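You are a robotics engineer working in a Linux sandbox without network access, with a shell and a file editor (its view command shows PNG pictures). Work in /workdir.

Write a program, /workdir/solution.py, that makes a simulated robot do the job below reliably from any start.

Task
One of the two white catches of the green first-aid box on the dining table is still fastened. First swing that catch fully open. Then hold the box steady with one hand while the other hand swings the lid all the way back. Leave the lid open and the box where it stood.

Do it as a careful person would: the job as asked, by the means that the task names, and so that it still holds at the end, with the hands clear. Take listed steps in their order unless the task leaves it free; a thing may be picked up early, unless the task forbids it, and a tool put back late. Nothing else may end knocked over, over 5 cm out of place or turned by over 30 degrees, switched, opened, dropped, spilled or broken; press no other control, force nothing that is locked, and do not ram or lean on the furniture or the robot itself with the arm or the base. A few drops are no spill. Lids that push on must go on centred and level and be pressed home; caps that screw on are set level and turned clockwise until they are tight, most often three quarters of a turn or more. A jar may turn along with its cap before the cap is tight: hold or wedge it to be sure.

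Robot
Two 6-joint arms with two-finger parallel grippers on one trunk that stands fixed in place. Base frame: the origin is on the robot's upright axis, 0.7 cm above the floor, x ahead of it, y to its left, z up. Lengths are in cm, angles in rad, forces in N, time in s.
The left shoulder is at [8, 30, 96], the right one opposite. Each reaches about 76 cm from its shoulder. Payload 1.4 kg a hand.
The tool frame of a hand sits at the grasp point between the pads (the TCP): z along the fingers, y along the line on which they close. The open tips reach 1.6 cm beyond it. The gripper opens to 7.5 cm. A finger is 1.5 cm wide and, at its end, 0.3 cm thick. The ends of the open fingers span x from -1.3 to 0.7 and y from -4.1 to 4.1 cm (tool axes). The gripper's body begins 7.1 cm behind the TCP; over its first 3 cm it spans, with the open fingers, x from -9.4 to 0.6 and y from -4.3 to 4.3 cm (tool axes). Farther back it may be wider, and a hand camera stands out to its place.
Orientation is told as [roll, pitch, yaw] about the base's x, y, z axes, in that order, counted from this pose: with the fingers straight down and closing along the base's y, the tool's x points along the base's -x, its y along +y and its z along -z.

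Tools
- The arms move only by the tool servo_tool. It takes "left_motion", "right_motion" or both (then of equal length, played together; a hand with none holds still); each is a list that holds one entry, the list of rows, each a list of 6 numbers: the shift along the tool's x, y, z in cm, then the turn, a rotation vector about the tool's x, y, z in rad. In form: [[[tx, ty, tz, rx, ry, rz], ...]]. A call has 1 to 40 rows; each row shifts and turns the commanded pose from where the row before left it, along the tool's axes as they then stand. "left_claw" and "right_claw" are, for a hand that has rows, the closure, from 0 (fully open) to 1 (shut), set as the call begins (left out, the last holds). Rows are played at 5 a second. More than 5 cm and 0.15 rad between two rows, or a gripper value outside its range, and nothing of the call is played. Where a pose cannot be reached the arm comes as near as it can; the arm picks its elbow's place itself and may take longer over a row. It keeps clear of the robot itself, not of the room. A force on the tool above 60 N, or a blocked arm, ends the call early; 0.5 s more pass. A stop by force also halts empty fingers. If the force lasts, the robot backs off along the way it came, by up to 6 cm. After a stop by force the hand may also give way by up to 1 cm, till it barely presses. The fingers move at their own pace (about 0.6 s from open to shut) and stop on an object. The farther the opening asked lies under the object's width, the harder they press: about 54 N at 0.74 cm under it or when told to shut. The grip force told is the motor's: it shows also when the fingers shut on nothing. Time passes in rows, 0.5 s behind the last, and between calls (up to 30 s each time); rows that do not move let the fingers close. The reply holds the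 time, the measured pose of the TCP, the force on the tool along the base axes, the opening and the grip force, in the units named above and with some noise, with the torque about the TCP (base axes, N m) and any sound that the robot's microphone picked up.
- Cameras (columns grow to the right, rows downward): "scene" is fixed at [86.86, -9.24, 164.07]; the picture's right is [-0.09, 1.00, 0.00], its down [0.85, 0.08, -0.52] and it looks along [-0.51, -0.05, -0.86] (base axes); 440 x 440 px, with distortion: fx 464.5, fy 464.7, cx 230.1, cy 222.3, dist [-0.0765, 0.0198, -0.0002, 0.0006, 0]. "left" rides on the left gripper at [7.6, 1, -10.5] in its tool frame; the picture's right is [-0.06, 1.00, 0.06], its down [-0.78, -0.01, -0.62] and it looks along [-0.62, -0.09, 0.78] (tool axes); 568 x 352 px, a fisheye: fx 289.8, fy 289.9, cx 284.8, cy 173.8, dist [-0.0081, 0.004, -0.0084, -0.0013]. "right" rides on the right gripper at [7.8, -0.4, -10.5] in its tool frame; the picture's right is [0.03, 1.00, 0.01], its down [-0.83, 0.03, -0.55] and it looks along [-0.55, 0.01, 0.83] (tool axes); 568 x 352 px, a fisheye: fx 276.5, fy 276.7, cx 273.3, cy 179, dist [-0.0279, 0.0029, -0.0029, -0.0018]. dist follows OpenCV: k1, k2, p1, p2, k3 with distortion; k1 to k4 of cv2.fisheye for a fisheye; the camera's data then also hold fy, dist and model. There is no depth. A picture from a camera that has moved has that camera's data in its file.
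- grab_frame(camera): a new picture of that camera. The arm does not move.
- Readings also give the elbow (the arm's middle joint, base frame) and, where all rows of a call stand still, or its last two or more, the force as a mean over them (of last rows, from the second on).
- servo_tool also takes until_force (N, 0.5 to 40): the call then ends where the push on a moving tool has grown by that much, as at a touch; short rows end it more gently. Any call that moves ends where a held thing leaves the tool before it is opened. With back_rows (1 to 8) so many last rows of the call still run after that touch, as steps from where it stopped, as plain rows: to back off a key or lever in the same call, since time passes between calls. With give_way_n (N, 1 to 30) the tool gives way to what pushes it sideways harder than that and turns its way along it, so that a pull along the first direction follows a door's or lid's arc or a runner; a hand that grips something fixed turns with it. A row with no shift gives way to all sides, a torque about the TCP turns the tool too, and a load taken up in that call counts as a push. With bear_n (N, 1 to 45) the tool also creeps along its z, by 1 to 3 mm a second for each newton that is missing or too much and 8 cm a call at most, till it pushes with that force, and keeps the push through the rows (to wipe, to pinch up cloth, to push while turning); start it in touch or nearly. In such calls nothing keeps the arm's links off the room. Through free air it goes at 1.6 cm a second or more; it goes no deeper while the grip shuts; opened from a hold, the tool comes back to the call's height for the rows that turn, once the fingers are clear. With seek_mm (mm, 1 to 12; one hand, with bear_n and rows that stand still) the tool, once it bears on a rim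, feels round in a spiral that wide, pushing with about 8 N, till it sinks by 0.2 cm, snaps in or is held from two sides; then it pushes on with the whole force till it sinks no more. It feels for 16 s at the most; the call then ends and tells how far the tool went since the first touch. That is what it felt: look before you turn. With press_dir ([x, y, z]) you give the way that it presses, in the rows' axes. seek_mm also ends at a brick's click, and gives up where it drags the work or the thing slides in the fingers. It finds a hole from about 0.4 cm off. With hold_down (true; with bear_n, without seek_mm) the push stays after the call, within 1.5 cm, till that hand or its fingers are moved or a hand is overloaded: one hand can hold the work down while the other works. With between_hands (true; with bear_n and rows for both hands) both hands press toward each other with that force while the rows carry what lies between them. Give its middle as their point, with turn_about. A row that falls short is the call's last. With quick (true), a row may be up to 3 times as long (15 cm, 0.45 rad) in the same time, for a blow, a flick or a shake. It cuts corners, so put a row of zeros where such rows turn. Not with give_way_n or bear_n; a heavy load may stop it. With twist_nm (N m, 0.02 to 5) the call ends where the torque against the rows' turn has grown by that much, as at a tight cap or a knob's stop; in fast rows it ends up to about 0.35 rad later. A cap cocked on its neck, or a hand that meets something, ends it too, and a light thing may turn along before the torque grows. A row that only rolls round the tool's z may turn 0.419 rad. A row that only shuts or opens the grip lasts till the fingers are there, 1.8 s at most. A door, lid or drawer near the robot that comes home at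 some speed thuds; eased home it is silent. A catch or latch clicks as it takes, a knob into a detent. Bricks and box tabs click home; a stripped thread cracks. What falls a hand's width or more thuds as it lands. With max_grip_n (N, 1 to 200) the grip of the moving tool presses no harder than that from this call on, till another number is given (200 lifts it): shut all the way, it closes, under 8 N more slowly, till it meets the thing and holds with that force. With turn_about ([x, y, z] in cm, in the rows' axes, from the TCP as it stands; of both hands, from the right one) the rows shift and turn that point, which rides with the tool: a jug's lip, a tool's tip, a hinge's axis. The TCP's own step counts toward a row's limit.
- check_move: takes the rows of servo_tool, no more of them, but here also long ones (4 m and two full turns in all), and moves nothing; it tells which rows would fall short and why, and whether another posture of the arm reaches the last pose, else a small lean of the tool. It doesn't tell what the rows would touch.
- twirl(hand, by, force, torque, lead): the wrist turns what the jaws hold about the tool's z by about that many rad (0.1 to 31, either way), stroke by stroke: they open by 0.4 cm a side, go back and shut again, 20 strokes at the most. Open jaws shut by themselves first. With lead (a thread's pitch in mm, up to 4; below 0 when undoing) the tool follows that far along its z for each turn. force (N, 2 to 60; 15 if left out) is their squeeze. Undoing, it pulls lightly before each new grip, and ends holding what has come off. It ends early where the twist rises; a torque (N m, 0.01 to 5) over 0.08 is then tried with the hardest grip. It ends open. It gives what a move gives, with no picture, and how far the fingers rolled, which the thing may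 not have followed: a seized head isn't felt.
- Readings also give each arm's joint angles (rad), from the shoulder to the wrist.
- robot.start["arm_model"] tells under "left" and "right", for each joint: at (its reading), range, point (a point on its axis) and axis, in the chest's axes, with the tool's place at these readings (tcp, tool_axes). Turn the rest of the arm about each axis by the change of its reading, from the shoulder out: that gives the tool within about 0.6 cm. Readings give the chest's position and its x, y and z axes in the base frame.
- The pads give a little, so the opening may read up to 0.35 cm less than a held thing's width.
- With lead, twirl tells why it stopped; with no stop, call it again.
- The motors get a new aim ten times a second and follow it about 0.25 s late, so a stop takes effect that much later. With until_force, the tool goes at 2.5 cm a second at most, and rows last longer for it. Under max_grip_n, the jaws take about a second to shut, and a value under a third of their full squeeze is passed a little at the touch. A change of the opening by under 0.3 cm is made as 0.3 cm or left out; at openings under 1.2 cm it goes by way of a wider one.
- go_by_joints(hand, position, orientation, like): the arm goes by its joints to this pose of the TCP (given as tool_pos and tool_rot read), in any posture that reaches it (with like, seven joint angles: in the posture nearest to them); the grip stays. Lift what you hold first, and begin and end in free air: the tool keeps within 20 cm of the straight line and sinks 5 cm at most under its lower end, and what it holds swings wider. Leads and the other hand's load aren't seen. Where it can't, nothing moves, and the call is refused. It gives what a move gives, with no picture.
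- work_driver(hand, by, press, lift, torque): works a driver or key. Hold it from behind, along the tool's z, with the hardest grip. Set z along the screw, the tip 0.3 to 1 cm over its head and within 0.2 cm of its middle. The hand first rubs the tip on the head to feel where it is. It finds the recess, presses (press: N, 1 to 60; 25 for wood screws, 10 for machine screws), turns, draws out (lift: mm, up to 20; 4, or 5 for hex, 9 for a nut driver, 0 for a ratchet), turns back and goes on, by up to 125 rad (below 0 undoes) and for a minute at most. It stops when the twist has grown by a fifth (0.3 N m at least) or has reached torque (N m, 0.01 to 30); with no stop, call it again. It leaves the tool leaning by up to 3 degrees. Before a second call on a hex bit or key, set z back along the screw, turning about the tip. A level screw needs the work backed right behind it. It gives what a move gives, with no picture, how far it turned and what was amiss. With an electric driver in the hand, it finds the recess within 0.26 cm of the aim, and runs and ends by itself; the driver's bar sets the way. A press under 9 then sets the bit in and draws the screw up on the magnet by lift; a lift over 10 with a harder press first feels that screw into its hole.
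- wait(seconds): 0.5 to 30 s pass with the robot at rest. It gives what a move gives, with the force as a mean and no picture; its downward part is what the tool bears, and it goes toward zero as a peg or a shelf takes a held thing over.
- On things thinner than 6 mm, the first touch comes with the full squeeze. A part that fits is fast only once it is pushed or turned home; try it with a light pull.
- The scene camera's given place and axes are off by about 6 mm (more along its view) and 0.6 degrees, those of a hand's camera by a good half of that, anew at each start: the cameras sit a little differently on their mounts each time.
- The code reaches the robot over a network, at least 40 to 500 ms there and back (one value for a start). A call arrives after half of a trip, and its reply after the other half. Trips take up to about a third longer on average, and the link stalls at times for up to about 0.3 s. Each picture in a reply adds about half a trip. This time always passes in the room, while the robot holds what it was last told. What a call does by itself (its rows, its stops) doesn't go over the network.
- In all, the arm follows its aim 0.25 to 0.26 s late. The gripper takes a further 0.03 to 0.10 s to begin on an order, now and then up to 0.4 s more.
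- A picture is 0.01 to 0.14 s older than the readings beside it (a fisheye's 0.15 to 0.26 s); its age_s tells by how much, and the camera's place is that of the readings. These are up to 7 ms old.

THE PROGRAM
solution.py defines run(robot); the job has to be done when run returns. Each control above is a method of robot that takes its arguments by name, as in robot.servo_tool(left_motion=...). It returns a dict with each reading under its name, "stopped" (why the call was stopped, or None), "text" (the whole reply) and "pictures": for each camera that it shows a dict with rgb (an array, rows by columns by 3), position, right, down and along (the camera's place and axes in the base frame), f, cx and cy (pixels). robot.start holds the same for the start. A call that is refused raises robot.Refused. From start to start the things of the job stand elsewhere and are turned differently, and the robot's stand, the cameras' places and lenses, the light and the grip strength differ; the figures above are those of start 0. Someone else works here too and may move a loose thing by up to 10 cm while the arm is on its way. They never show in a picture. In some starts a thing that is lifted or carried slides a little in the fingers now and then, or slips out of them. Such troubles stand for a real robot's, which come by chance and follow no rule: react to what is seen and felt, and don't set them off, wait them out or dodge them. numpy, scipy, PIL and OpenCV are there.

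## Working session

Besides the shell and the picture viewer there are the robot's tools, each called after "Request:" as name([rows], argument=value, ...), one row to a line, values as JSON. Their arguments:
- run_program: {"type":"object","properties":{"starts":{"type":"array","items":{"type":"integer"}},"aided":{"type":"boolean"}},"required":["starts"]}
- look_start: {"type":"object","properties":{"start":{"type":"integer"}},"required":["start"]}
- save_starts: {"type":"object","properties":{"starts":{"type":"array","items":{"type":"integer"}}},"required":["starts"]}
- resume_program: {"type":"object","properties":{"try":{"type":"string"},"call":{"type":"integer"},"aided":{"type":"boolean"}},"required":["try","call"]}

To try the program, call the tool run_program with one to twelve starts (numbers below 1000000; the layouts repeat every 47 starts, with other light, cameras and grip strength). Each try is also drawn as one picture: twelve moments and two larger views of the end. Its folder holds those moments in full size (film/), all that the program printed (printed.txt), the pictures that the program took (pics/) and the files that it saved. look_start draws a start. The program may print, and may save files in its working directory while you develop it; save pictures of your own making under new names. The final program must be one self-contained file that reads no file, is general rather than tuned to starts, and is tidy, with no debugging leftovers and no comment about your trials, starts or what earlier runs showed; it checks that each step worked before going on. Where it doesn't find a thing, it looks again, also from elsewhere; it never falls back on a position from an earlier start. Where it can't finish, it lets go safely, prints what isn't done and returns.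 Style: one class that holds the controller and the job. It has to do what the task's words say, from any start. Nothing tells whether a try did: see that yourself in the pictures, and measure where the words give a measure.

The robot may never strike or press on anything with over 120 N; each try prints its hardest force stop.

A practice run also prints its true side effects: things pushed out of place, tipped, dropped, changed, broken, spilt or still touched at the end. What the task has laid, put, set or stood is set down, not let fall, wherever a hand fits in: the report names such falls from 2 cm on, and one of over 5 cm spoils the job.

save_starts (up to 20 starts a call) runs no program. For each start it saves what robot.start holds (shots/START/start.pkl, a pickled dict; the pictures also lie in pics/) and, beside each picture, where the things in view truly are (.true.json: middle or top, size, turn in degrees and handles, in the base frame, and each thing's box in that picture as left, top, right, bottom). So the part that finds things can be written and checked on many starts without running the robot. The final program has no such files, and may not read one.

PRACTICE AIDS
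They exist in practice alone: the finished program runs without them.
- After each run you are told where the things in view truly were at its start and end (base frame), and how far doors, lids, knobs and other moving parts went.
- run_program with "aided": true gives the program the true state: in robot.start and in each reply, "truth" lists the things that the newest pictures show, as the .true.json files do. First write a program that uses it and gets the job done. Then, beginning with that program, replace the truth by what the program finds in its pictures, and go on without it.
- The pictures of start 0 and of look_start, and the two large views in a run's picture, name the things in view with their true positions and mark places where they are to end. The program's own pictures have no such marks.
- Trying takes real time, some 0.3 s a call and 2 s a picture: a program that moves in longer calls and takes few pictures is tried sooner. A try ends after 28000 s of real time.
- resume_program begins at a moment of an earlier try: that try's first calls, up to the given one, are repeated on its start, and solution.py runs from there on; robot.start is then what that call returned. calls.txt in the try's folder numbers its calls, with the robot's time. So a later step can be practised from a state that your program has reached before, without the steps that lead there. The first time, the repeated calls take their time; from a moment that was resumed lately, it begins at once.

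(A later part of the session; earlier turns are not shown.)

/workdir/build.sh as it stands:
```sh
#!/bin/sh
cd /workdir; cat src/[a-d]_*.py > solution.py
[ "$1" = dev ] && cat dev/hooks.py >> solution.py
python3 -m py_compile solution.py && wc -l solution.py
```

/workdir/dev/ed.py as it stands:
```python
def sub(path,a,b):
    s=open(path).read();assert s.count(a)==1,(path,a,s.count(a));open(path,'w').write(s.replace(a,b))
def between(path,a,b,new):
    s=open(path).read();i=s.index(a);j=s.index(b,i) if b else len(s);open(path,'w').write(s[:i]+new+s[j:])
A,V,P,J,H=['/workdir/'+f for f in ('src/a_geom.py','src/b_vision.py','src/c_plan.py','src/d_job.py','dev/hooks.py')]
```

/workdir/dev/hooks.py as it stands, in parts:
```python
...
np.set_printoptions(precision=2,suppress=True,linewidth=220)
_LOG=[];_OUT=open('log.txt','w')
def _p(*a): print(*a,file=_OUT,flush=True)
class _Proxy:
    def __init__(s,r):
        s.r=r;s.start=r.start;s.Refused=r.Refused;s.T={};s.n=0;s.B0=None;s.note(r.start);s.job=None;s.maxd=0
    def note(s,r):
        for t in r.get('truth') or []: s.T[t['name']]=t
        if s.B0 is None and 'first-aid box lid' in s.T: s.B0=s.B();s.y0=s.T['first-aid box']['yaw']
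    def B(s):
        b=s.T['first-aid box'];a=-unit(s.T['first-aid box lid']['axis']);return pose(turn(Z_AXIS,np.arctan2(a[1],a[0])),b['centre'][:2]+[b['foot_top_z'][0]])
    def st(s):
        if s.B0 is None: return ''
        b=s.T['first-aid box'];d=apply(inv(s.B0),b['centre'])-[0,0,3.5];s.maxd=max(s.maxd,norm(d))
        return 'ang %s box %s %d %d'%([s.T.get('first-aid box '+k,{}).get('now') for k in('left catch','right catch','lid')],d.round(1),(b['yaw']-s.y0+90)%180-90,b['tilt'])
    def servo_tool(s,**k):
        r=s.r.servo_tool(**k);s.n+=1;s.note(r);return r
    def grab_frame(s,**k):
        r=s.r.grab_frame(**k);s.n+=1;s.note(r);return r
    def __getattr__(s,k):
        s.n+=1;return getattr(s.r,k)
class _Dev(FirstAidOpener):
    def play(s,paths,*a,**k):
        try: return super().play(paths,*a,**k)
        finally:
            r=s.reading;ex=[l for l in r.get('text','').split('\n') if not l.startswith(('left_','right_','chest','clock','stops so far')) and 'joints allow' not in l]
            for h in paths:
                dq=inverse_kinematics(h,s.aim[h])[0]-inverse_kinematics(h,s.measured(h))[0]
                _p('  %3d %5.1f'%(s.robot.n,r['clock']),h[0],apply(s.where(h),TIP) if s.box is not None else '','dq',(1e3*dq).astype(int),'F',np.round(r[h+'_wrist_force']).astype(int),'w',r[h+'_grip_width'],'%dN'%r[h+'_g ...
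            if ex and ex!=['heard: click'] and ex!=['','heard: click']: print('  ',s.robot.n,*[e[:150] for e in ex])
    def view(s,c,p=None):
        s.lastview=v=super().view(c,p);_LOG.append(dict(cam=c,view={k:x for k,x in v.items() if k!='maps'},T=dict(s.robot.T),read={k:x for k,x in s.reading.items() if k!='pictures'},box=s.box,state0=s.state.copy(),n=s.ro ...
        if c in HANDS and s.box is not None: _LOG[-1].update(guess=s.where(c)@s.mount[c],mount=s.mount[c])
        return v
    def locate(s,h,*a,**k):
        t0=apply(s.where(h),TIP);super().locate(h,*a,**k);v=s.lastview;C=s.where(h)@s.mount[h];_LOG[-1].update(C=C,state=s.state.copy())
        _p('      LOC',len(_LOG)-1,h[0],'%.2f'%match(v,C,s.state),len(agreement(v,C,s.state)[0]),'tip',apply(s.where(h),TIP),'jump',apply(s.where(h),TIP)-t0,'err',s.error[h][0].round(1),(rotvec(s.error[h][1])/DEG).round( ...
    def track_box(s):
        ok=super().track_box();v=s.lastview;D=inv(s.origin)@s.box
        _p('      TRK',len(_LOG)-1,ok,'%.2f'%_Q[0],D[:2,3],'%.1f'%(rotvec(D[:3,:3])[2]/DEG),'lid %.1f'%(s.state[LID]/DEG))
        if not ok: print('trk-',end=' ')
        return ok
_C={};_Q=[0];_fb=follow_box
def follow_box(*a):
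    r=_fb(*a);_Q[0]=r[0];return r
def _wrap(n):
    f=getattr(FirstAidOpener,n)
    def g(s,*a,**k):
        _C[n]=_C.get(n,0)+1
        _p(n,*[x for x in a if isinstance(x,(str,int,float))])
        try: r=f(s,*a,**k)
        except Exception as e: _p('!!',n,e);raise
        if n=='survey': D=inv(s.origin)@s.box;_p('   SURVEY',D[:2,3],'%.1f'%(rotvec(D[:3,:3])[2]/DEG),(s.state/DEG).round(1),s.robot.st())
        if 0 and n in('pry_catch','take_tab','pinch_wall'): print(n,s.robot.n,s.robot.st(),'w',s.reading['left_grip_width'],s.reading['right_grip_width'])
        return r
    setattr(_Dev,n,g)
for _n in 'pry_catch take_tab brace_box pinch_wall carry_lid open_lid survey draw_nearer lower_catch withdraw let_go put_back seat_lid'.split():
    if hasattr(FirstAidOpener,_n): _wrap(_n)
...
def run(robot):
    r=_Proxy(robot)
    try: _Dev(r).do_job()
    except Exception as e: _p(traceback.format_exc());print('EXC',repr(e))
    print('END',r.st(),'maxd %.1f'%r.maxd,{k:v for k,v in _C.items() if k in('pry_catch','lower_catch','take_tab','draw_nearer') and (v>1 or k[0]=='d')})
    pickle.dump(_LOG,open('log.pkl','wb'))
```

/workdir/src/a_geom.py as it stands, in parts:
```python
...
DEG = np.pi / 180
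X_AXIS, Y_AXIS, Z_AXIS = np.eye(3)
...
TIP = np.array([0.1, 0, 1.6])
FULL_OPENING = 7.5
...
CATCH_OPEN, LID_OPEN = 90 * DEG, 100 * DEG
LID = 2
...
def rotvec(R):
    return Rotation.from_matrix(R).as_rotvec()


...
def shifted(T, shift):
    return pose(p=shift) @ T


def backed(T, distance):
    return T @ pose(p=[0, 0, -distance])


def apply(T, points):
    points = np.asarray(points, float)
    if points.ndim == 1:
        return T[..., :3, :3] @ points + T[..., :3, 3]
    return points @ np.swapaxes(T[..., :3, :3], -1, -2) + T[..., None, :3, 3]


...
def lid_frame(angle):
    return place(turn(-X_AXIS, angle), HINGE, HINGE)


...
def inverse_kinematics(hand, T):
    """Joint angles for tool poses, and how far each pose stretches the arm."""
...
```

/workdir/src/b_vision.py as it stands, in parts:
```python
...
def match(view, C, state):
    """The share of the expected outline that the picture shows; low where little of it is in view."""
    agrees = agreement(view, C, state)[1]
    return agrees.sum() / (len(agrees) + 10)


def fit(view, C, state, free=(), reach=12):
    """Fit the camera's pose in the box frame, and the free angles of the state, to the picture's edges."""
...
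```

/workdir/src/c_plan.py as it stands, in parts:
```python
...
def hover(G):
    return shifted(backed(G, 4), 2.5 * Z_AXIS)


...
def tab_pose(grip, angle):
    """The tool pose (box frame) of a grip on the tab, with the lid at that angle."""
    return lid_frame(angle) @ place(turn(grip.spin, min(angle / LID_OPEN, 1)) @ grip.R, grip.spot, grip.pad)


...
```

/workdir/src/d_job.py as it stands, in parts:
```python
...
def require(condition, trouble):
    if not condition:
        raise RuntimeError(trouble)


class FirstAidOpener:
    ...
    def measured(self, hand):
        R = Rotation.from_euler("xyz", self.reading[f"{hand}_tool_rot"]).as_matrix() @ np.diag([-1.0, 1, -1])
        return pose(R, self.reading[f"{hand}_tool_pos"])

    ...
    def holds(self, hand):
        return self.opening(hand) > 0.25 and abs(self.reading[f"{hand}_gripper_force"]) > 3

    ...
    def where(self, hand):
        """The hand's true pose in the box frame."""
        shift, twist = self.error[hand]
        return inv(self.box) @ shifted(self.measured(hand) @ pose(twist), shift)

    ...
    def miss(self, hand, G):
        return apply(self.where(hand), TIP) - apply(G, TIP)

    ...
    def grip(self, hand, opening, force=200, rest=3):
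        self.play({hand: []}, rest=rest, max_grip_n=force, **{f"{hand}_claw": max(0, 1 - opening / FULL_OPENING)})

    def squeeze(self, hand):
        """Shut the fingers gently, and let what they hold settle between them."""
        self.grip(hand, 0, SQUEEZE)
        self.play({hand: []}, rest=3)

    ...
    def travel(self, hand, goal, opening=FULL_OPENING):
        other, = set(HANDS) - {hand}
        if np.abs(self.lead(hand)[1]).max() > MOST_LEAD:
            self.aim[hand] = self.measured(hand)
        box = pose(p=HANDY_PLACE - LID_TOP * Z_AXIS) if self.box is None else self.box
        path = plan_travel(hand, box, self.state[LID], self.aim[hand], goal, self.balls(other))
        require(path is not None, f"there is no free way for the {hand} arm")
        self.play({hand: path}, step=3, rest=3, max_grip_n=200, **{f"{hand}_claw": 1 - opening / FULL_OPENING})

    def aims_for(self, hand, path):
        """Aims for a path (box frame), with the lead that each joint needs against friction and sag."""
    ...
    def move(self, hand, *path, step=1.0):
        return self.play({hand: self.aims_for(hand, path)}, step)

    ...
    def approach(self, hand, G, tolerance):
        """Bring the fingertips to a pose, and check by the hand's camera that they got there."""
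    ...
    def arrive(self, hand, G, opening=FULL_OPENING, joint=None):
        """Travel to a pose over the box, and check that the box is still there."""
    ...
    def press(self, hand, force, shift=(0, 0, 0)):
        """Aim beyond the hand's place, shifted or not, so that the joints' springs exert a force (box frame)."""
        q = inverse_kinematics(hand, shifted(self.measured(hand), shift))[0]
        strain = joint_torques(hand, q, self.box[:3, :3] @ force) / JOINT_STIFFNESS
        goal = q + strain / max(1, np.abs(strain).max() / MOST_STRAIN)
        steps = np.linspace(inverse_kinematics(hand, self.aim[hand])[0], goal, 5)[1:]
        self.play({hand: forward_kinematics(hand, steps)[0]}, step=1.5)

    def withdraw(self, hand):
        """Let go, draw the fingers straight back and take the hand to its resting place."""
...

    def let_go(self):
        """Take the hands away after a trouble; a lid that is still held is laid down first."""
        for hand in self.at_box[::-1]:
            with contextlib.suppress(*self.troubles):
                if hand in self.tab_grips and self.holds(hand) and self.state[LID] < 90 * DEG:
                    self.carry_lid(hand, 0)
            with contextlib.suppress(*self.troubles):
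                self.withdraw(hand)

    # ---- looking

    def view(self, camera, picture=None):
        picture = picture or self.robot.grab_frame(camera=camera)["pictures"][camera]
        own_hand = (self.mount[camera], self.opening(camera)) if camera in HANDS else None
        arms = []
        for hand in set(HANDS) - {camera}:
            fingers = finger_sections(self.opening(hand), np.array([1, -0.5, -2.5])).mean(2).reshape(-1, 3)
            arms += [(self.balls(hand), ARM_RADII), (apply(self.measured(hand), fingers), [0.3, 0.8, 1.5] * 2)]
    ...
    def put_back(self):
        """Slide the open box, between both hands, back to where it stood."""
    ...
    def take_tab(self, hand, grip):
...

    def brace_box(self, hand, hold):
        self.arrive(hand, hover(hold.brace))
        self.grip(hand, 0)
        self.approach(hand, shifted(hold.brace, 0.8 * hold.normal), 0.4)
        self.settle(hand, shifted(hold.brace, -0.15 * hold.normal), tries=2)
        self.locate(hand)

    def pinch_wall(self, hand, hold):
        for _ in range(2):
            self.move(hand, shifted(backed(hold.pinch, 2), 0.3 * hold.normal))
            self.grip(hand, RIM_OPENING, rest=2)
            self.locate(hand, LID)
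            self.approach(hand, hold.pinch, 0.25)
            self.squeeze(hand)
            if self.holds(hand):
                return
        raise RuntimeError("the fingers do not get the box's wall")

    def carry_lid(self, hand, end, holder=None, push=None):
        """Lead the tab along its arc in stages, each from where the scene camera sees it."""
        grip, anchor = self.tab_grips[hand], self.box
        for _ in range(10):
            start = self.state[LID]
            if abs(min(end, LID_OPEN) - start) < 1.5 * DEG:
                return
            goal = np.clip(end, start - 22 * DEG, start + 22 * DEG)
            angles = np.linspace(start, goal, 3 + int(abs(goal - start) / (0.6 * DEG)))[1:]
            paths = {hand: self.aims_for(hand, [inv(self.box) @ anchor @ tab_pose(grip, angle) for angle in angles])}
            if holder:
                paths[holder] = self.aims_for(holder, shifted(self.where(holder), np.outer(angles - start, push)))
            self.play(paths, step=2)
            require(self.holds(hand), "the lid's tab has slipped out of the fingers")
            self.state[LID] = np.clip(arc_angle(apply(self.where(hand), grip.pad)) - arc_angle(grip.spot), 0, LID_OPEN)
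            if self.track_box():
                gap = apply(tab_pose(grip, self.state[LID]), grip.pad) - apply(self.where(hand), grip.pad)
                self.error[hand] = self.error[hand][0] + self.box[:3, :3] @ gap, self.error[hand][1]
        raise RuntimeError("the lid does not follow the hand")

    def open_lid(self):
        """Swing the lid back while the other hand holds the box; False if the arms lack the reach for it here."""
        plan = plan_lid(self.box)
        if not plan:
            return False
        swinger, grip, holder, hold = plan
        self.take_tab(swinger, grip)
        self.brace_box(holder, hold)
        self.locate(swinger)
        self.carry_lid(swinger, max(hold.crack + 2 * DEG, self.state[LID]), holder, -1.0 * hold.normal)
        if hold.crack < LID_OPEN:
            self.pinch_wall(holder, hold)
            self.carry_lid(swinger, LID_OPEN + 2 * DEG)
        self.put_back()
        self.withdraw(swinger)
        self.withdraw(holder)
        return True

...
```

```bash
cd /workdir && sed -n 150,160p runs/022_start13/log.txt | sed -E 's/ +/ /g' | cut -c1-220; for r in 020_start0 020_start8 022_start15; do echo $r; awk '/^carry_lid/{f=1} /^(pinch_wall|withdraw|put_back)/{f=0} f' runs/$r/log.txt | sed -E 's/ +/ /g; s/\[ /[/g; s/ang \[90.0, 90.0, /lid[/' | cut -c1-150 | tail -11; done
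```

```text
carry_lid left 1.7802358370342162
 125 208.9 l [ 0.04 -6.06 16.66] dq [ 9 -30 1 -49 -56 22] F [ 0 2 -1] w 4.0 9N ang [90.0, 90.0, 31.3] box [-0.4 -0.5 0. ] 0 0
 TRK 35 True 0.88 [-0.51 -0.52] -0.0 lid 31.8
 127 217.5 l [ 0.11 -1.48 21.74] dq [ 12 -21 -12 -66 -62 18] F [-6 3 -6] w 4.0 9N ang [90.0, 90.0, 53.1] box [-0.5 -0.6 0. ] 0 0
 TRK 36 True 0.75 [-0.49 -0.64] 0.0 lid 56.0
 129 226.6 l [-0.02 5.9 25.15] dq [ 19 20 -5 -31 -34 4] F [2 2 1] w 3.97 9N ang [90.0, 90.0, 75.4] box [-0.7 -0.2 0. ] 0 0
 TRK 37 True 0.91 [-0.67 -0.22] 0.1 lid 75.4
 131 230.9 l [ 1.09 8.52 24.39] dq [0 0 0 0 0 0] F [10 -3 3] w 2.33 0N ang [90.0, 90.0, 87.7] box [-0.6 -0.2 0. ] 0 0 stopped in row 16 (left hand): the held thing left the tool; the commanded pose is now the measured on
!! carry_lid the lid's tab has slipped out of the fingers
!! open_lid the lid's tab has slipped out of the fingers
let_go
020_start0
 64 107.4 l [-12.79 -5.91 5.25] dq [-7 9 -10 -6 0 -6] F [-4 5 1] w 0.0 34N lid[15.8] box [0.2 -0.2 0. ] 0 0
 TRK 20 True 0.95 [0.15 -0.15] -0.5 lid 16.0
carry_lid right 1.7802358370342162
 76 128.9 r [0. -5.03 18.05] dq [6 -28 -3 -2 -40 0] F [-1 0 -5] w 3.98 10N lid[37.7] box [0.2 -0.2 0. ] 0 0
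 TRK 23 True 0.95 [0.13 -0.2 ] -0.7 lid 38.0
 78 137.9 r [-0.05 -0.05 22.08] dq [14 -2 2 -42 -47 17] F [-5 -3 -1] w 4.0 10N lid[56.4] box [0.1 0.3 0. ] 1 0
 TRK 24 True 0.95 [0.05 0.29] 0.2 lid 56.4
 80 146.9 r [0.21 5.79 24.67] dq [4 -2 11 -55 -20 4] F [-5 -2 -1] w 3.98 9N lid[78.6] box [0.2 0.4 0. ] 1 0
 TRK 25 True 0.87 [0.1 0.47] 0.5 lid 79.1
 82 155.9 r [0.29 12.62 24.78] dq [4 7 7 -12 7 -4] F [-6 -2 -1] w 3.98 9N lid[100.0] box [0.3 0.4 0. ] 0 0
 TRK 26 True 0.93 [0.26 0.39] -0.2 lid 100.0
020_start8
 76 105.1 r [-12.87 -2.26 5.34] dq [12 10 -9 -10 -3 7] F [-6 -3 2] w 0.0 41N lid[16.2] box [-0. 0. 0.] 0 0
 TRK 22 True 0.86 [0.06 0.05] -0.1 lid 15.9
carry_lid left 1.7802358370342162
 86 121.7 l [-0.03 -6.63 18.61] dq [1 -21 10 5 -6 2] F [6 -4 0] w 4.0 11N lid[38.8] box [-0. 0. 0.] 0 0
 TRK 25 True 0.86 [0.07 0.02] -0.1 lid 39.2
 88 130.2 l [-0.1 -0.81 23.58] dq [2 -15 5 -3 2 -4] F [4 -3 -1] w 4.0 10N lid[61.7] box [-0. 0. 0.] 0 0
 TRK 26 True 0.89 [-0.02 0. ] 0.1 lid 61.9
 90 138.7 l [-0.18 6.29 25.78] dq [0 -14 2 8 4 -5] F [6 -4 -1] w 3.96 9N lid[84.5] box [0.1 0. 0. ] 0 0
 TRK 27 True 0.90 [-0.02 0.01] 0.0 lid 84.7
 92 145.6 l [-0.15 11.91 25.56] dq [5 1 9 12 14 0] F [4 -2 2] w 3.96 9N lid[100.0] box [0.2 0.2 0.1] 0 1
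 TRK 28 True 0.91 [0.31 0.25] 0.2 lid 100.0
022_start15
 81 127.6 r [12.92 -0.63 5.85] dq [-4 7 -1 -5 3 -2] F [-2 0 1] w 0.0 37N lid[33.7] box [-0.5 -0.1 0. ] 0 0
 TRK 25 True 0.95 [-0.45 -0.05] -0.3 lid 33.5
carry_lid left 1.7802358370342162
 90 140.3 l [0.22 -4.08 19.2 ] dq [0 0 0 0 0 0] F [1 0 0] w 0.9 9N lid[42.7] box [-0.5 -0.1 0. ] 1 0 stopped in row 15 (left hand): the held thing lef
 TRK 28 True 0.96 [-0.52 -0.06] 0.0 lid 42.7
 92 148.8 l [-0.02 1.98 23.64] dq [0 -8 -3 11 18 5] F [-1 2 -3] w 0.61 12N lid[67.9] box [-0.5 -0.5 0. ] 3 0
 TRK 29 True 0.95 [-0.49 -0.47] 2.0 lid 68.3
 94 157.4 l [0.07 9.51 24.84] dq [7 -11 27 -12 11 4] F [-4 6 -4] w 0.59 10N lid[91.0] box [-0.5 -0.5 0. ] 2 0
 TRK 30 True 0.94 [-0.46 -0.4 ] 2.1 lid 91.5
 96 162.2 l [0.19 12.55 24.52] dq [16 -15 41 -37 -3 9] F [-2 6 -4] w 0.59 11N lid[100.0] box [-0.4 -0.3 0. ] 1 0
 TRK 31 True 0.93 [-0.4 -0.21] 1.1 lid 100.0
```

```bash
cd /workdir && python3 - <<'EOF'
exec(open('dev/ed.py').read())
sub(J,"""        self.play({hand: path}, step=3, rest=3, max_grip_n=200, **{f"{hand}_claw": 1 - opening / FULL_OPENING})
""","""        self.play({hand: path}, step=3, rest=3, max_grip_n=200, **{f"{hand}_claw": 1 - opening / FULL_OPENING})
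        require(norm(apply(self.measured(hand), TIP) - apply(goal, TIP)) < 4, f"the {hand} arm stops on its way")
""")
between(J,"    def let_go","    # ---- looking",'''    def let_go(self):
        """Take the hands away after a trouble; a lid that is still held is laid down first."""
        for hand in 2 * self.at_box[::-1]:
            with contextlib.suppress(*self.troubles):
                if hand in self.tab_grips and self.holds(hand) and self.state[LID] < 90 * DEG:
                    self.carry_lid(hand, 0)
            with contextlib.suppress(*self.troubles):
                if hand in self.at_box:
                    self.withdraw(hand)

''')
between(J,"    def brace_box","    def carry_lid",'''    def brace_box(self, hand, hold):
        self.arrive(hand, hover(hold.brace))
        self.grip(hand, 0)
        self.approach(hand, shifted(hold.brace, 0.8 * hold.normal), 0.4)
        self.move(hand, shifted(hold.brace, -0.4 * hold.normal), step=0.3)

    def pinch_wall(self, hand, hold):
        for _ in range(2):
            self.move(hand, shifted(backed(hold.rim, 2), 0.3 * hold.normal))
            self.grip(hand, hold.opening, rest=2)
            self.locate(hand, LID)
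            self.approach(hand, hold.rim, 0.3)
            self.squeeze(hand)
            if self.holds(hand):
                return
        raise RuntimeError("the fingers do not get the box's wall")

    def press_wall(self, hand, hold):
        over = shifted(hold.rim, 0.5 * Z_AXIS)
        self.approach(hand, shifted(over, 2 * hold.normal), 0.4)
        self.approach(hand, over, 0.3)
        self.move(hand, shifted(hold.rim, -0.2 * Z_AXIS))
        for force in (4, 8):
            self.press(hand, -force * Z_AXIS)
        require(norm(self.miss(hand, hold.rim)) < 1.2, "the fingers do not come to rest on the box's wall")

''')
sub(J,"    def carry_lid(self, hand, end, holder=None, push=None):","    def carry_lid(self, hand, end, holder=None, push=None):")
sub(J,"""                paths[holder] = self.aims_for(holder, shifted(self.where(holder), np.outer(angles - start, push)))
""","""                paths[holder] = shifted(self.aim[holder], np.outer(np.abs(angles - start), anchor[:3, :3] @ push))
""")
between(J,"        self.locate(swinger)\n","        self.put_back()",'''        self.carry_lid(swinger, max(hold.crack + 2 * DEG, self.state[LID]), holder, -1.0 * hold.normal)
        (self.pinch_wall if hold.opening else self.press_wall)(holder, hold)
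        self.carry_lid(swinger, LID_OPEN + 2 * DEG)
''')
sub(J,"""        self.take_tab(swinger, grip)
        self.brace_box(holder, hold)
""","""        self.take_tab(swinger, grip)
        self.brace_box(holder, hold)
        self.locate(swinger)
""")
# hooks
sub(H,"            if ex and ex!=['heard: click'] and ex!=['','heard: click']: print('  ',s.robot.n,*[e[:150] for e in ex])",
"""                _MOV.append(dict(n=s.robot.n,h=h,q=inverse_kinematics(h,s.measured(h))[0],dq=dq,jq=r[h+'_joint angles'],holds=s.holds(h),ctx=list(_CTX)))
            e=' '.join(ex).strip()
            if e and e!='heard: click' and e[:25] not in _SEEN: _SEEN.add(e[:25]);print(s.robot.n,e[:130])""")
sub(H,"_LOG=[];","_LOG=[];_MOV=[];_SEEN=set();_CTX=[];")
sub(H,"""        if not ok: print('trk-',end=' ')
""","""        if not ok: print('trk-',end=' ')
        for h,g in s.tab_grips.items():
            if not CREEP: break
            try:
                v=s.view(h);C,st=fit(v,s.where(h)@s.mount[h],s.state,[LID],30);_LOG[-1].update(C=C,state=st)
                G=C@inv(s.mount[h]);N=tab_pose(g,st[LID]);L=inv(lid_frame(st[LID]))
                _p('      CREEP',len(_LOG)-1,'%.2f'%match(v,C,st),'pad-spot',apply(L@G,g.pad)-g.spot,'turn',(rotvec((L@G@inv(L@N))[:3,:3])/DEG).round(),'lid %.1f'%(st[LID]/DEG))
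            except Exception as e: _p('CREEP',repr(e))
""")
sub(H,"class _Proxy:","CREEP=True\nclass _Proxy:")
sub(H,"""        try: r=f(s,*a,**k)
        except Exception as e: _p('!!',n,e);raise
""","""        _CTX.append(n)
        try: r=f(s,*a,**k)
        except Exception as e: _p('!!',n,e);raise
        finally: _CTX.pop()
""")
sub(H,"        _p(n,*[x","        if n not in('press','settle','travel'): _p(n,*[x")
sub(H,"put_back seat_lid'","put_back press_wall press settle travel turn_box'")
sub(H,"    pickle.dump(_LOG,open('log.pkl','wb'))","    pickle.dump(_LOG,open('log.pkl','wb'));pickle.dump(_MOV,open('mov.pkl','wb'))")
EOF
./build.sh dev
```

```text
1264 solution.py
```

Request:
run_program(starts=[13,6,35,19,26], aided=true)

```text
start 13: the program ran to its end; ended at 186 s after 98 calls; force stops 0; side effects: none; picture: runs/026_start13/film.png
truly, at the start (base frame, cm): first-aid box left catch middle [62.6, 7.7, 82.0], turned to 0.0 degrees (shut 0.0, open 90.0); first-aid box middle [54.9, -1.5, 78.0], turned -178.0 degrees; first-aid box lid middle [54.9, -1.4, 82.2], turned to -0.0 degrees (shut 0.0, open 100.0); first-aid box right catch middle [46.5, 9.9, 79.2], turned to 90.0 degrees (shut 0.0, open 90.0); plaster pack middle [49.0, -4.7, 76.1], turned -175.0 degrees; apple middle [74.4, 22.3, 79.1], turned 134.0 degrees; fruit bowl middle [78.7, 23.3, 78.1], turned 74.0 degrees; apple middle [79.9, 27.6, 79.1], turned 74.0 degrees; draughts piece middle [80.7, -20.6, 76.2], turned 150.0 degrees; lemon middle [81.8, 20.2, 78.7], turned -166.0 degrees; draughts piece middle [82.4, -25.6, 76.2], turned 150.0 degrees
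truly, at the end (base frame, cm): first-aid box left catch middle [62.9, 10.8, 79.2], turned to 90.0 degrees (shut 0.0, open 90.0); first-aid box middle [55.4, -1.2, 78.0], turned -177.0 degrees; first-aid box lid middle [55.9, -11.7, 90.3], turned to 98.2 degrees (shut 0.0, open 100.0); first-aid box right catch middle [46.9, 10.1, 79.2], turned to 90.0 degrees (shut 0.0, open 90.0); plaster pack middle [49.6, -4.5, 76.1], turned -174.0 degrees; gauze pack middle [49.2, 2.8, 75.5], turned -179.0 degrees; saline bottle flap middle [58.2, 3.1, 80.8], turned to -0.0 degrees (shut 0.0, open 130.0)
truly, parts that move: first-aid box left catch turns from 0 (shut) to 90 (open) degrees: 0 at the start, 0 to 90 on the way, 90 at the end; first-aid box lid turns from 0 (shut) to 100 (open) degrees: -0 at the start, -0 to 100 on the way, 98.2 at the end; first-aid box right catch turns from 0 (shut) to 90 (open) degrees: 90 at the start, 90 to 90 on the way, 90 at the end; saline bottle flap turns from 0 (shut) to 130 (open) degrees: -0 at the start, -0 to -0 on the way, -0 at the end; saline bottle flap turns from 0 (shut) to 130 (open) degrees: -0 at the start, -0 to -0 on the way, -0 at the end; saline bottle flap turns from 0 (shut) to 130 (open) degrees: -0 at the start, -0 to -0 on the way, -0 at the end; saline bottle flap turns from 0 (shut) to 130 (open) degrees: -0 at the start, -0 to -0 on the way, -0 at the end; saline bottle flap turns from 0 (shut) to 130 (open) degrees: -0 at the start, -0 to -0 on the way, -0 at the end
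trk- Done: the catch and the lid are open.
END ang [90.0, 90.0, 98.2] box [-0.5 -0.3  0. ] 1 0 maxd 0.8 {}

start 6: the program ran to its end; ended at 1004 s after 581 calls; force stops 0; side effects: none; picture: runs/026_start6/film.png
truly, at the start (base frame, cm): first-aid box left catch middle [43.1, 6.9, 81.8], turned to 0.0 degrees (shut 0.0, open 90.0); first-aid box middle [54.8, 9.7, 77.8], turned -35.0 degrees; first-aid box lid middle [54.7, 9.6, 82.0], turned to -0.0 degrees (shut 0.0, open 100.0); first-aid box right catch middle [54.7, -4.4, 79.0], turned to 90.0 degrees (shut 0.0, open 90.0); apple middle [68.7, 34.8, 78.9], turned 179.0 degrees; plaster pack middle [61.4, 8.8, 75.9], turned -32.0 degrees; fruit bowl middle [73.1, 34.7, 77.9], turned 179.0 degrees; apple middle [75.2, 30.9, 78.9], turned -121.0 degrees; lemon middle [75.4, 38.5, 78.5], turned -61.0 degrees
truly, at the end (base frame, cm): first-aid box left catch middle [41.6, 4.4, 79.0], turned to 90.0 degrees (shut 0.0, open 90.0); first-aid box middle [55.6, 6.9, 77.8], turned -45.0 degrees; first-aid box lid middle [55.5, 6.8, 82.0], turned to -0.0 degrees (shut 0.0, open 100.0); apple middle [68.7, 34.8, 78.9], turned 179.0 degrees; first-aid box right catch middle [52.9, -7.0, 79.0], turned to 90.0 degrees (shut 0.0, open 90.0); battery charger middle [37.2, 77.9, 82.8], turned -41.0 degrees; fruit bowl middle [73.1, 34.7, 77.9], turned 179.0 degrees; lemon middle [75.4, 38.5, 78.5], turned -61.0 degrees; apple middle [75.2, 30.9, 78.9], turned -121.0 degrees
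truly, parts that move: first-aid box left catch turns from 0 (shut) to 90 (open) degrees: 0 at the start, 0 to 90 on the way, 90 at the end; first-aid box lid turns from 0 (shut) to 100 (open) degrees: -0 at the start, -0 to 15.8 on the way, -0 at the end; first-aid box right catch turns from 0 (shut) to 90 (open) degrees: 90 at the start, 90 to 90 on the way, 90 at the end; saline bottle flap turns from 0 (shut) to 130 (open) degrees: -0 at the start, -0 to -0 on the way, -0 at the end; saline bottle flap turns from 0 (shut) to 130 (open) degrees: -0 at the start, -0 to -0 on the way, -0 at the end; saline bottle flap turns from 0 (shut) to 130 (open) degrees: -0 at the start, -0 to -0 on the way, -0 at the end; saline bottle flap turns from 0 (shut) to 130 (open) degrees: -0 at the start, -0 to -0 on the way, -0 at the end; saline bottle flap turns from 0 (shut) to 130 (open) degrees: -0 at the start, -0 to -0 on the way, -0 at the end
Letting go to look again: the lid does not follow the hand.
Letting go to look again: the lid does not follow the hand.
180 heard: thud
Letting go to look again: the lid does not follow the hand.
Letting go to look again: the lid does not follow the hand.
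Letting go to look again: the lid does not follow the hand.
Letting go to look again: the lid does not follow the hand.
Letting go to look again: the lid does not follow the hand.
Letting go to look again: the lid does not follow the hand.
Not done: the lid is not all the way back; the box is not where it stood.
END ang [90.0, 90.0, -0.0] box [ 2.3 -1.8  0. ] -10 0 maxd 3.9 {'take_tab': 8}

start 35: the program ran to its end; ended at 199 s after 100 calls; force stops 0; side effects: none; picture: runs/026_start35/film.png
truly, at the start (base frame, cm): first-aid box left catch middle [56.0, 4.4, 83.4], turned to 0.0 degrees (shut 0.0, open 90.0); first-aid box middle [52.0, -6.9, 79.4], turned -157.0 degrees; first-aid box lid middle [52.0, -6.8, 83.6], turned to -0.0 degrees (shut 0.0, open 100.0); plaster pack middle [47.7, -12.0, 77.5], turned -154.0 degrees; gauze pack middle [44.8, -5.2, 76.9], turned -159.0 degrees; first-aid box right catch middle [40.2, 0.8, 80.6], turned to 90.0 degrees (shut 0.0, open 90.0); right charger bay spring contact middle [46.4, 61.4, 85.1], slid to -0.0 (shut 0.0, open 0.3); battery charger middle [46.0, 65.1, 84.4], turned -50.0 degrees; draughts piece middle [79.7, -28.0, 77.5], turned 134.0 degrees; apple middle [75.1, 10.1, 80.4], turned 100.0 degrees; draughts piece middle [80.0, -33.2, 77.5], turned 134.0 degrees; rechargeable battery middle [35.2, 71.8, 84.0], turned -50.0 degrees; apple middle [72.6, 2.9, 80.5], turned 160.0 degrees; rechargeable battery middle [33.9, 73.3, 84.0], turned -50.0 degrees; fruit bowl middle [75.9, 5.8, 79.5], turned 100.0 degrees
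truly, at the end (base frame, cm): first-aid box left catch middle [55.4, 6.9, 80.6], turned to 90.0 degrees (shut 0.0, open 90.0); first-aid box middle [52.4, -6.9, 79.4], turned -158.0 degrees; first-aid box lid middle [56.3, -16.4, 91.7], turned to 97.0 degrees (shut 0.0, open 100.0); battery charger middle [46.0, 65.1, 84.4], turned -50.0 degrees; plaster pack middle [48.0, -11.9, 77.5], turned -155.0 degrees; rechargeable battery middle [35.2, 71.8, 84.0], turned -50.0 degrees; rechargeable battery middle [33.9, 73.3, 84.0], turned -50.0 degrees; rechargeable battery middle [32.6, 74.8, 84.0], turned -50.0 degrees; battery tray middle [32.0, 75.5, 83.6], turned -50.0 degrees; gauze pack middle [45.2, -5.1, 76.9], turned -160.0 degrees; rechargeable battery middle [31.4, 76.4, 84.0], turned -50.0 degrees; bandage roll middle [58.2, -9.2, 78.8]; first-aid box right catch middle [40.6, 0.9, 80.6], turned to 90.0 degrees (shut 0.0, open 90.0); saline bottle flap middle [53.5, -1.9, 81.7], turned to -0.0 degrees (shut 0.0, open 130.0); saline bottle middle [53.6, -2.1, 78.9], turned -158.0 degrees; bandage roll middle [62.5, -7.5, 78.8]
truly, parts that move: first-aid box left catch turns from 0 (shut) to 90 (open) degrees: 0 at the start, 0 to 90 on the way, 90 at the end; first-aid box lid turns from 0 (shut) to 100 (open) degrees: -0 at the start, -0 to 100 on the way, 97 at the end; first-aid box right catch turns from 0 (shut) to 90 (open) degrees: 90 at the start, 90 to 90 on the way, 90 at the end; right charger bay spring contact slides from 0 (shut) to 3 (open) mm: -0 at the start, -0 to -0 on the way, -0 at the end; saline bottle flap turns from 0 (shut) to 130 (open) degrees: -0 at the start, -0 to -0 on the way, -0 at the end; saline bottle flap turns from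 0 (shut) to 130 (open) degrees: -0 at the start, -0 to -0 on the way, -0 at the end; saline bottle flap turns from 0 (shut) to 130 (open) degrees: -0 at the start, -0 to -0 on the way, -0 at the end; saline bottle flap turns from 0 (shut) to 130 (open) degrees: -0 at the start, -0 to -0 on the way, -0 at the end
Done: the catch and the lid are open.
END ang [90.0, 90.0, 97.0] box [-0.4  0.2  0. ] -1 0 maxd 0.4 {}

start 19: the program ran to its end; ended at 387 s after 184 calls; force stops 0; side effects: none; picture: runs/026_start19/film.png
truly, at the start (base frame, cm): first-aid box left catch middle [62.5, 14.7, 82.6], turned to 0.0 degrees (shut 0.0, open 90.0); first-aid box middle [51.2, 10.7, 78.6], turned 151.0 degrees; first-aid box lid middle [51.2, 10.8, 82.9], turned to -0.0 degrees (shut 0.0, open 100.0); first-aid box right catch middle [49.8, 24.8, 79.8], turned to 90.0 degrees (shut 0.0, open 90.0); plaster pack middle [44.5, 11.0, 76.8], turned 154.0 degrees; apple middle [67.6, 28.7, 79.7], turned 140.0 degrees; fruit bowl middle [71.7, 30.2, 78.7], turned 80.0 degrees; apple middle [72.5, 34.6, 79.7], turned 80.0 degrees; lemon middle [75.1, 27.4, 79.3], turned -160.0 degrees
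truly, at the end (base frame, cm): first-aid box left catch middle [62.5, 17.7, 79.8], turned to 90.0 degrees (shut 0.0, open 90.0); first-aid box middle [50.8, 9.6, 78.6], turned 159.0 degrees; first-aid box lid middle [47.0, -0.4, 90.9], turned to 100.0 degrees (shut 0.0, open 100.0); first-aid box right catch middle [47.5, 23.4, 79.8], turned to 90.0 degrees (shut 0.0, open 90.0); gauze pack middle [46.7, 15.8, 76.1], turned 157.0 degrees; saline bottle flap middle [55.0, 12.5, 81.6], turned to -0.0 degrees (shut 0.0, open 130.0); plaster pack middle [44.1, 9.0, 76.8], turned 162.0 degrees; saline bottle middle [55.0, 12.3, 78.4], turned 159.0 degrees; apple middle [68.3, 28.6, 79.7], turned 152.0 degrees; saline bottle flap middle [58.1, 11.3, 81.6], turned to -0.0 degrees (shut 0.0, open 130.0); apple middle [70.2, 34.8, 79.7], turned 88.0 degrees; saline bottle middle [58.1, 11.1, 78.4], turned 159.0 degrees; battery charger middle [41.1, 77.5, 83.6], turned -44.0 degrees; saline bottle flap middle [61.2, 10.1, 81.6], turned to -0.0 degrees (shut 0.0, open 130.0); fruit bowl middle [72.4, 30.7, 78.7], turned 89.0 degrees; saline bottle middle [61.2, 10.0, 78.4], turned 159.0 degrees
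truly, parts that move: first-aid box left catch turns from 0 (shut) to 90 (open) degrees: 0 at the start, 0 to 90 on the way, 90 at the end; first-aid box lid turns from 0 (shut) to 100 (open) degrees: -0 at the start, -0 to 100 on the way, 100 at the end; first-aid box right catch turns from 0 (shut) to 90 (open) degrees: 90 at the start, 90 to 90 on the way, 90 at the end; saline bottle flap turns from 0 (shut) to 130 (open) degrees: -0 at the start, -0 to -0 on the way, -0 at the end; saline bottle flap turns from 0 (shut) to 130 (open) degrees: -0 at the start, -0 to -0 on the way, -0 at the end; saline bottle flap turns from 0 (shut) to 130 (open) degrees: -0 at the start, -0 to -0 on the way, -0 at the end; saline bottle flap turns from 0 (shut) to 130 (open) degrees: -0 at the start, -0 to -0 on the way, -0 at the end; saline bottle flap turns from 0 (shut) to 130 (open) degrees: -0 at the start, -0 to -0 on the way, -0 at the end
Letting go to look again: the right hand does not get to its place.
118 heard: thud
Not done: the box is not where it stood.
END ang [90.0, 90.0, 100.0] box [-0.2  1.2  0. ] 8 0 maxd 1.3 {'take_tab': 2}

start 26: the program ran to its end; ended at 400 s after 216 calls; force stops 0; side effects: none; picture: runs/026_start26/film.png
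truly, at the start (base frame, cm): first-aid box left catch middle [65.8, -5.2, 81.8], turned to 0.0 degrees (shut 0.0, open 90.0); first-aid box middle [53.8, -4.9, 77.9], turned 131.0 degrees; first-aid box lid middle [53.9, -4.9, 82.1], turned to -0.0 degrees (shut 0.0, open 100.0); first-aid box right catch middle [57.4, 8.7, 79.1], turned to 90.0 degrees (shut 0.0, open 90.0); plaster pack middle [47.6, -2.3, 76.0], turned 134.0 degrees; gauze pack middle [53.2, 2.4, 75.4], turned 129.0 degrees; right charger bay spring contact middle [49.9, 68.6, 83.6], slid to -0.0 (shut 0.0, open 0.3); left charger bay spring contact middle [45.9, 73.1, 83.6], slid to -0.0 (shut 0.0, open 0.3); battery charger middle [49.5, 72.3, 82.9], turned -48.0 degrees
truly, at the end (base frame, cm): first-aid box left catch middle [66.7, -6.6, 79.1], turned to 90.0 degrees (shut 0.0, open 90.0); first-aid box middle [52.6, -7.3, 77.9], turned 127.0 degrees; first-aid box lid middle [44.3, -13.7, 90.2], turned to 98.6 degrees (shut 0.0, open 100.0); bandage roll middle [54.7, -17.2, 77.3]; bandage roll middle [51.9, -13.5, 77.3]; battery charger middle [49.5, 72.3, 82.9], turned -48.0 degrees; saline bottle flap middle [61.7, -12.1, 80.0], turned to -0.0 degrees (shut 0.0, open 130.0); plaster pack middle [46.5, -4.3, 76.0], turned 131.0 degrees; saline bottle flap middle [59.7, -9.5, 80.0], turned to -0.0 degrees (shut 0.0, open 130.0); saline bottle middle [61.6, -12.2, 77.3], turned 128.0 degrees; saline bottle flap middle [57.6, -6.9, 80.0], turned to -0.0 degrees (shut 0.0, open 130.0); saline bottle middle [59.6, -9.6, 77.3], turned 128.0 degrees; saline bottle middle [57.5, -7.0, 77.3], turned 128.0 degrees; first-aid box right catch middle [57.0, 6.1, 79.1], turned to 90.0 degrees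 (shut 0.0, open 90.0)
truly, parts that move: first-aid box left catch turns from 0 (shut) to 90 (open) degrees: 0 at the start, 0 to 90 on the way, 90 at the end; first-aid box lid turns from 0 (shut) to 100 (open) degrees: -0 at the start, -0 to 99.3 on the way, 98.6 at the end; first-aid box right catch turns from 0 (shut) to 90 (open) degrees: 90 at the start, 90 to 90 on the way, 90 at the end; right charger bay spring contact slides from 0 (shut) to 3 (open) mm: -0 at the start, -0 to -0 on the way, -0 at the end; left charger bay spring contact slides from 0 (shut) to 3 (open) mm: -0 at the start, -0 to -0 on the way, -0 at the end; saline bottle flap turns from 0 (shut) to 130 (open) degrees: -0 at the start, -0 to -0 on the way, -0 at the end; saline bottle flap turns from 0 (shut) to 130 (open) degrees: -0 at the start, -0 to -0 on the way, -0 at the end; saline bottle flap turns from 0 (shut) to 130 (open) degrees: -0 at the start, -0 to -0 on the way, -0 at the end
Letting go to look again: the left hand does not get to its place.
208 stopped in row 9 (left hand): the held thing left the tool; the commanded pose is now the measured one
Done: the catch and the lid are open.
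END ang [90.0, 90.0, 98.6] box [-1.   2.5  0. ] -4 0 maxd 2.9 {'take_tab': 2}
```

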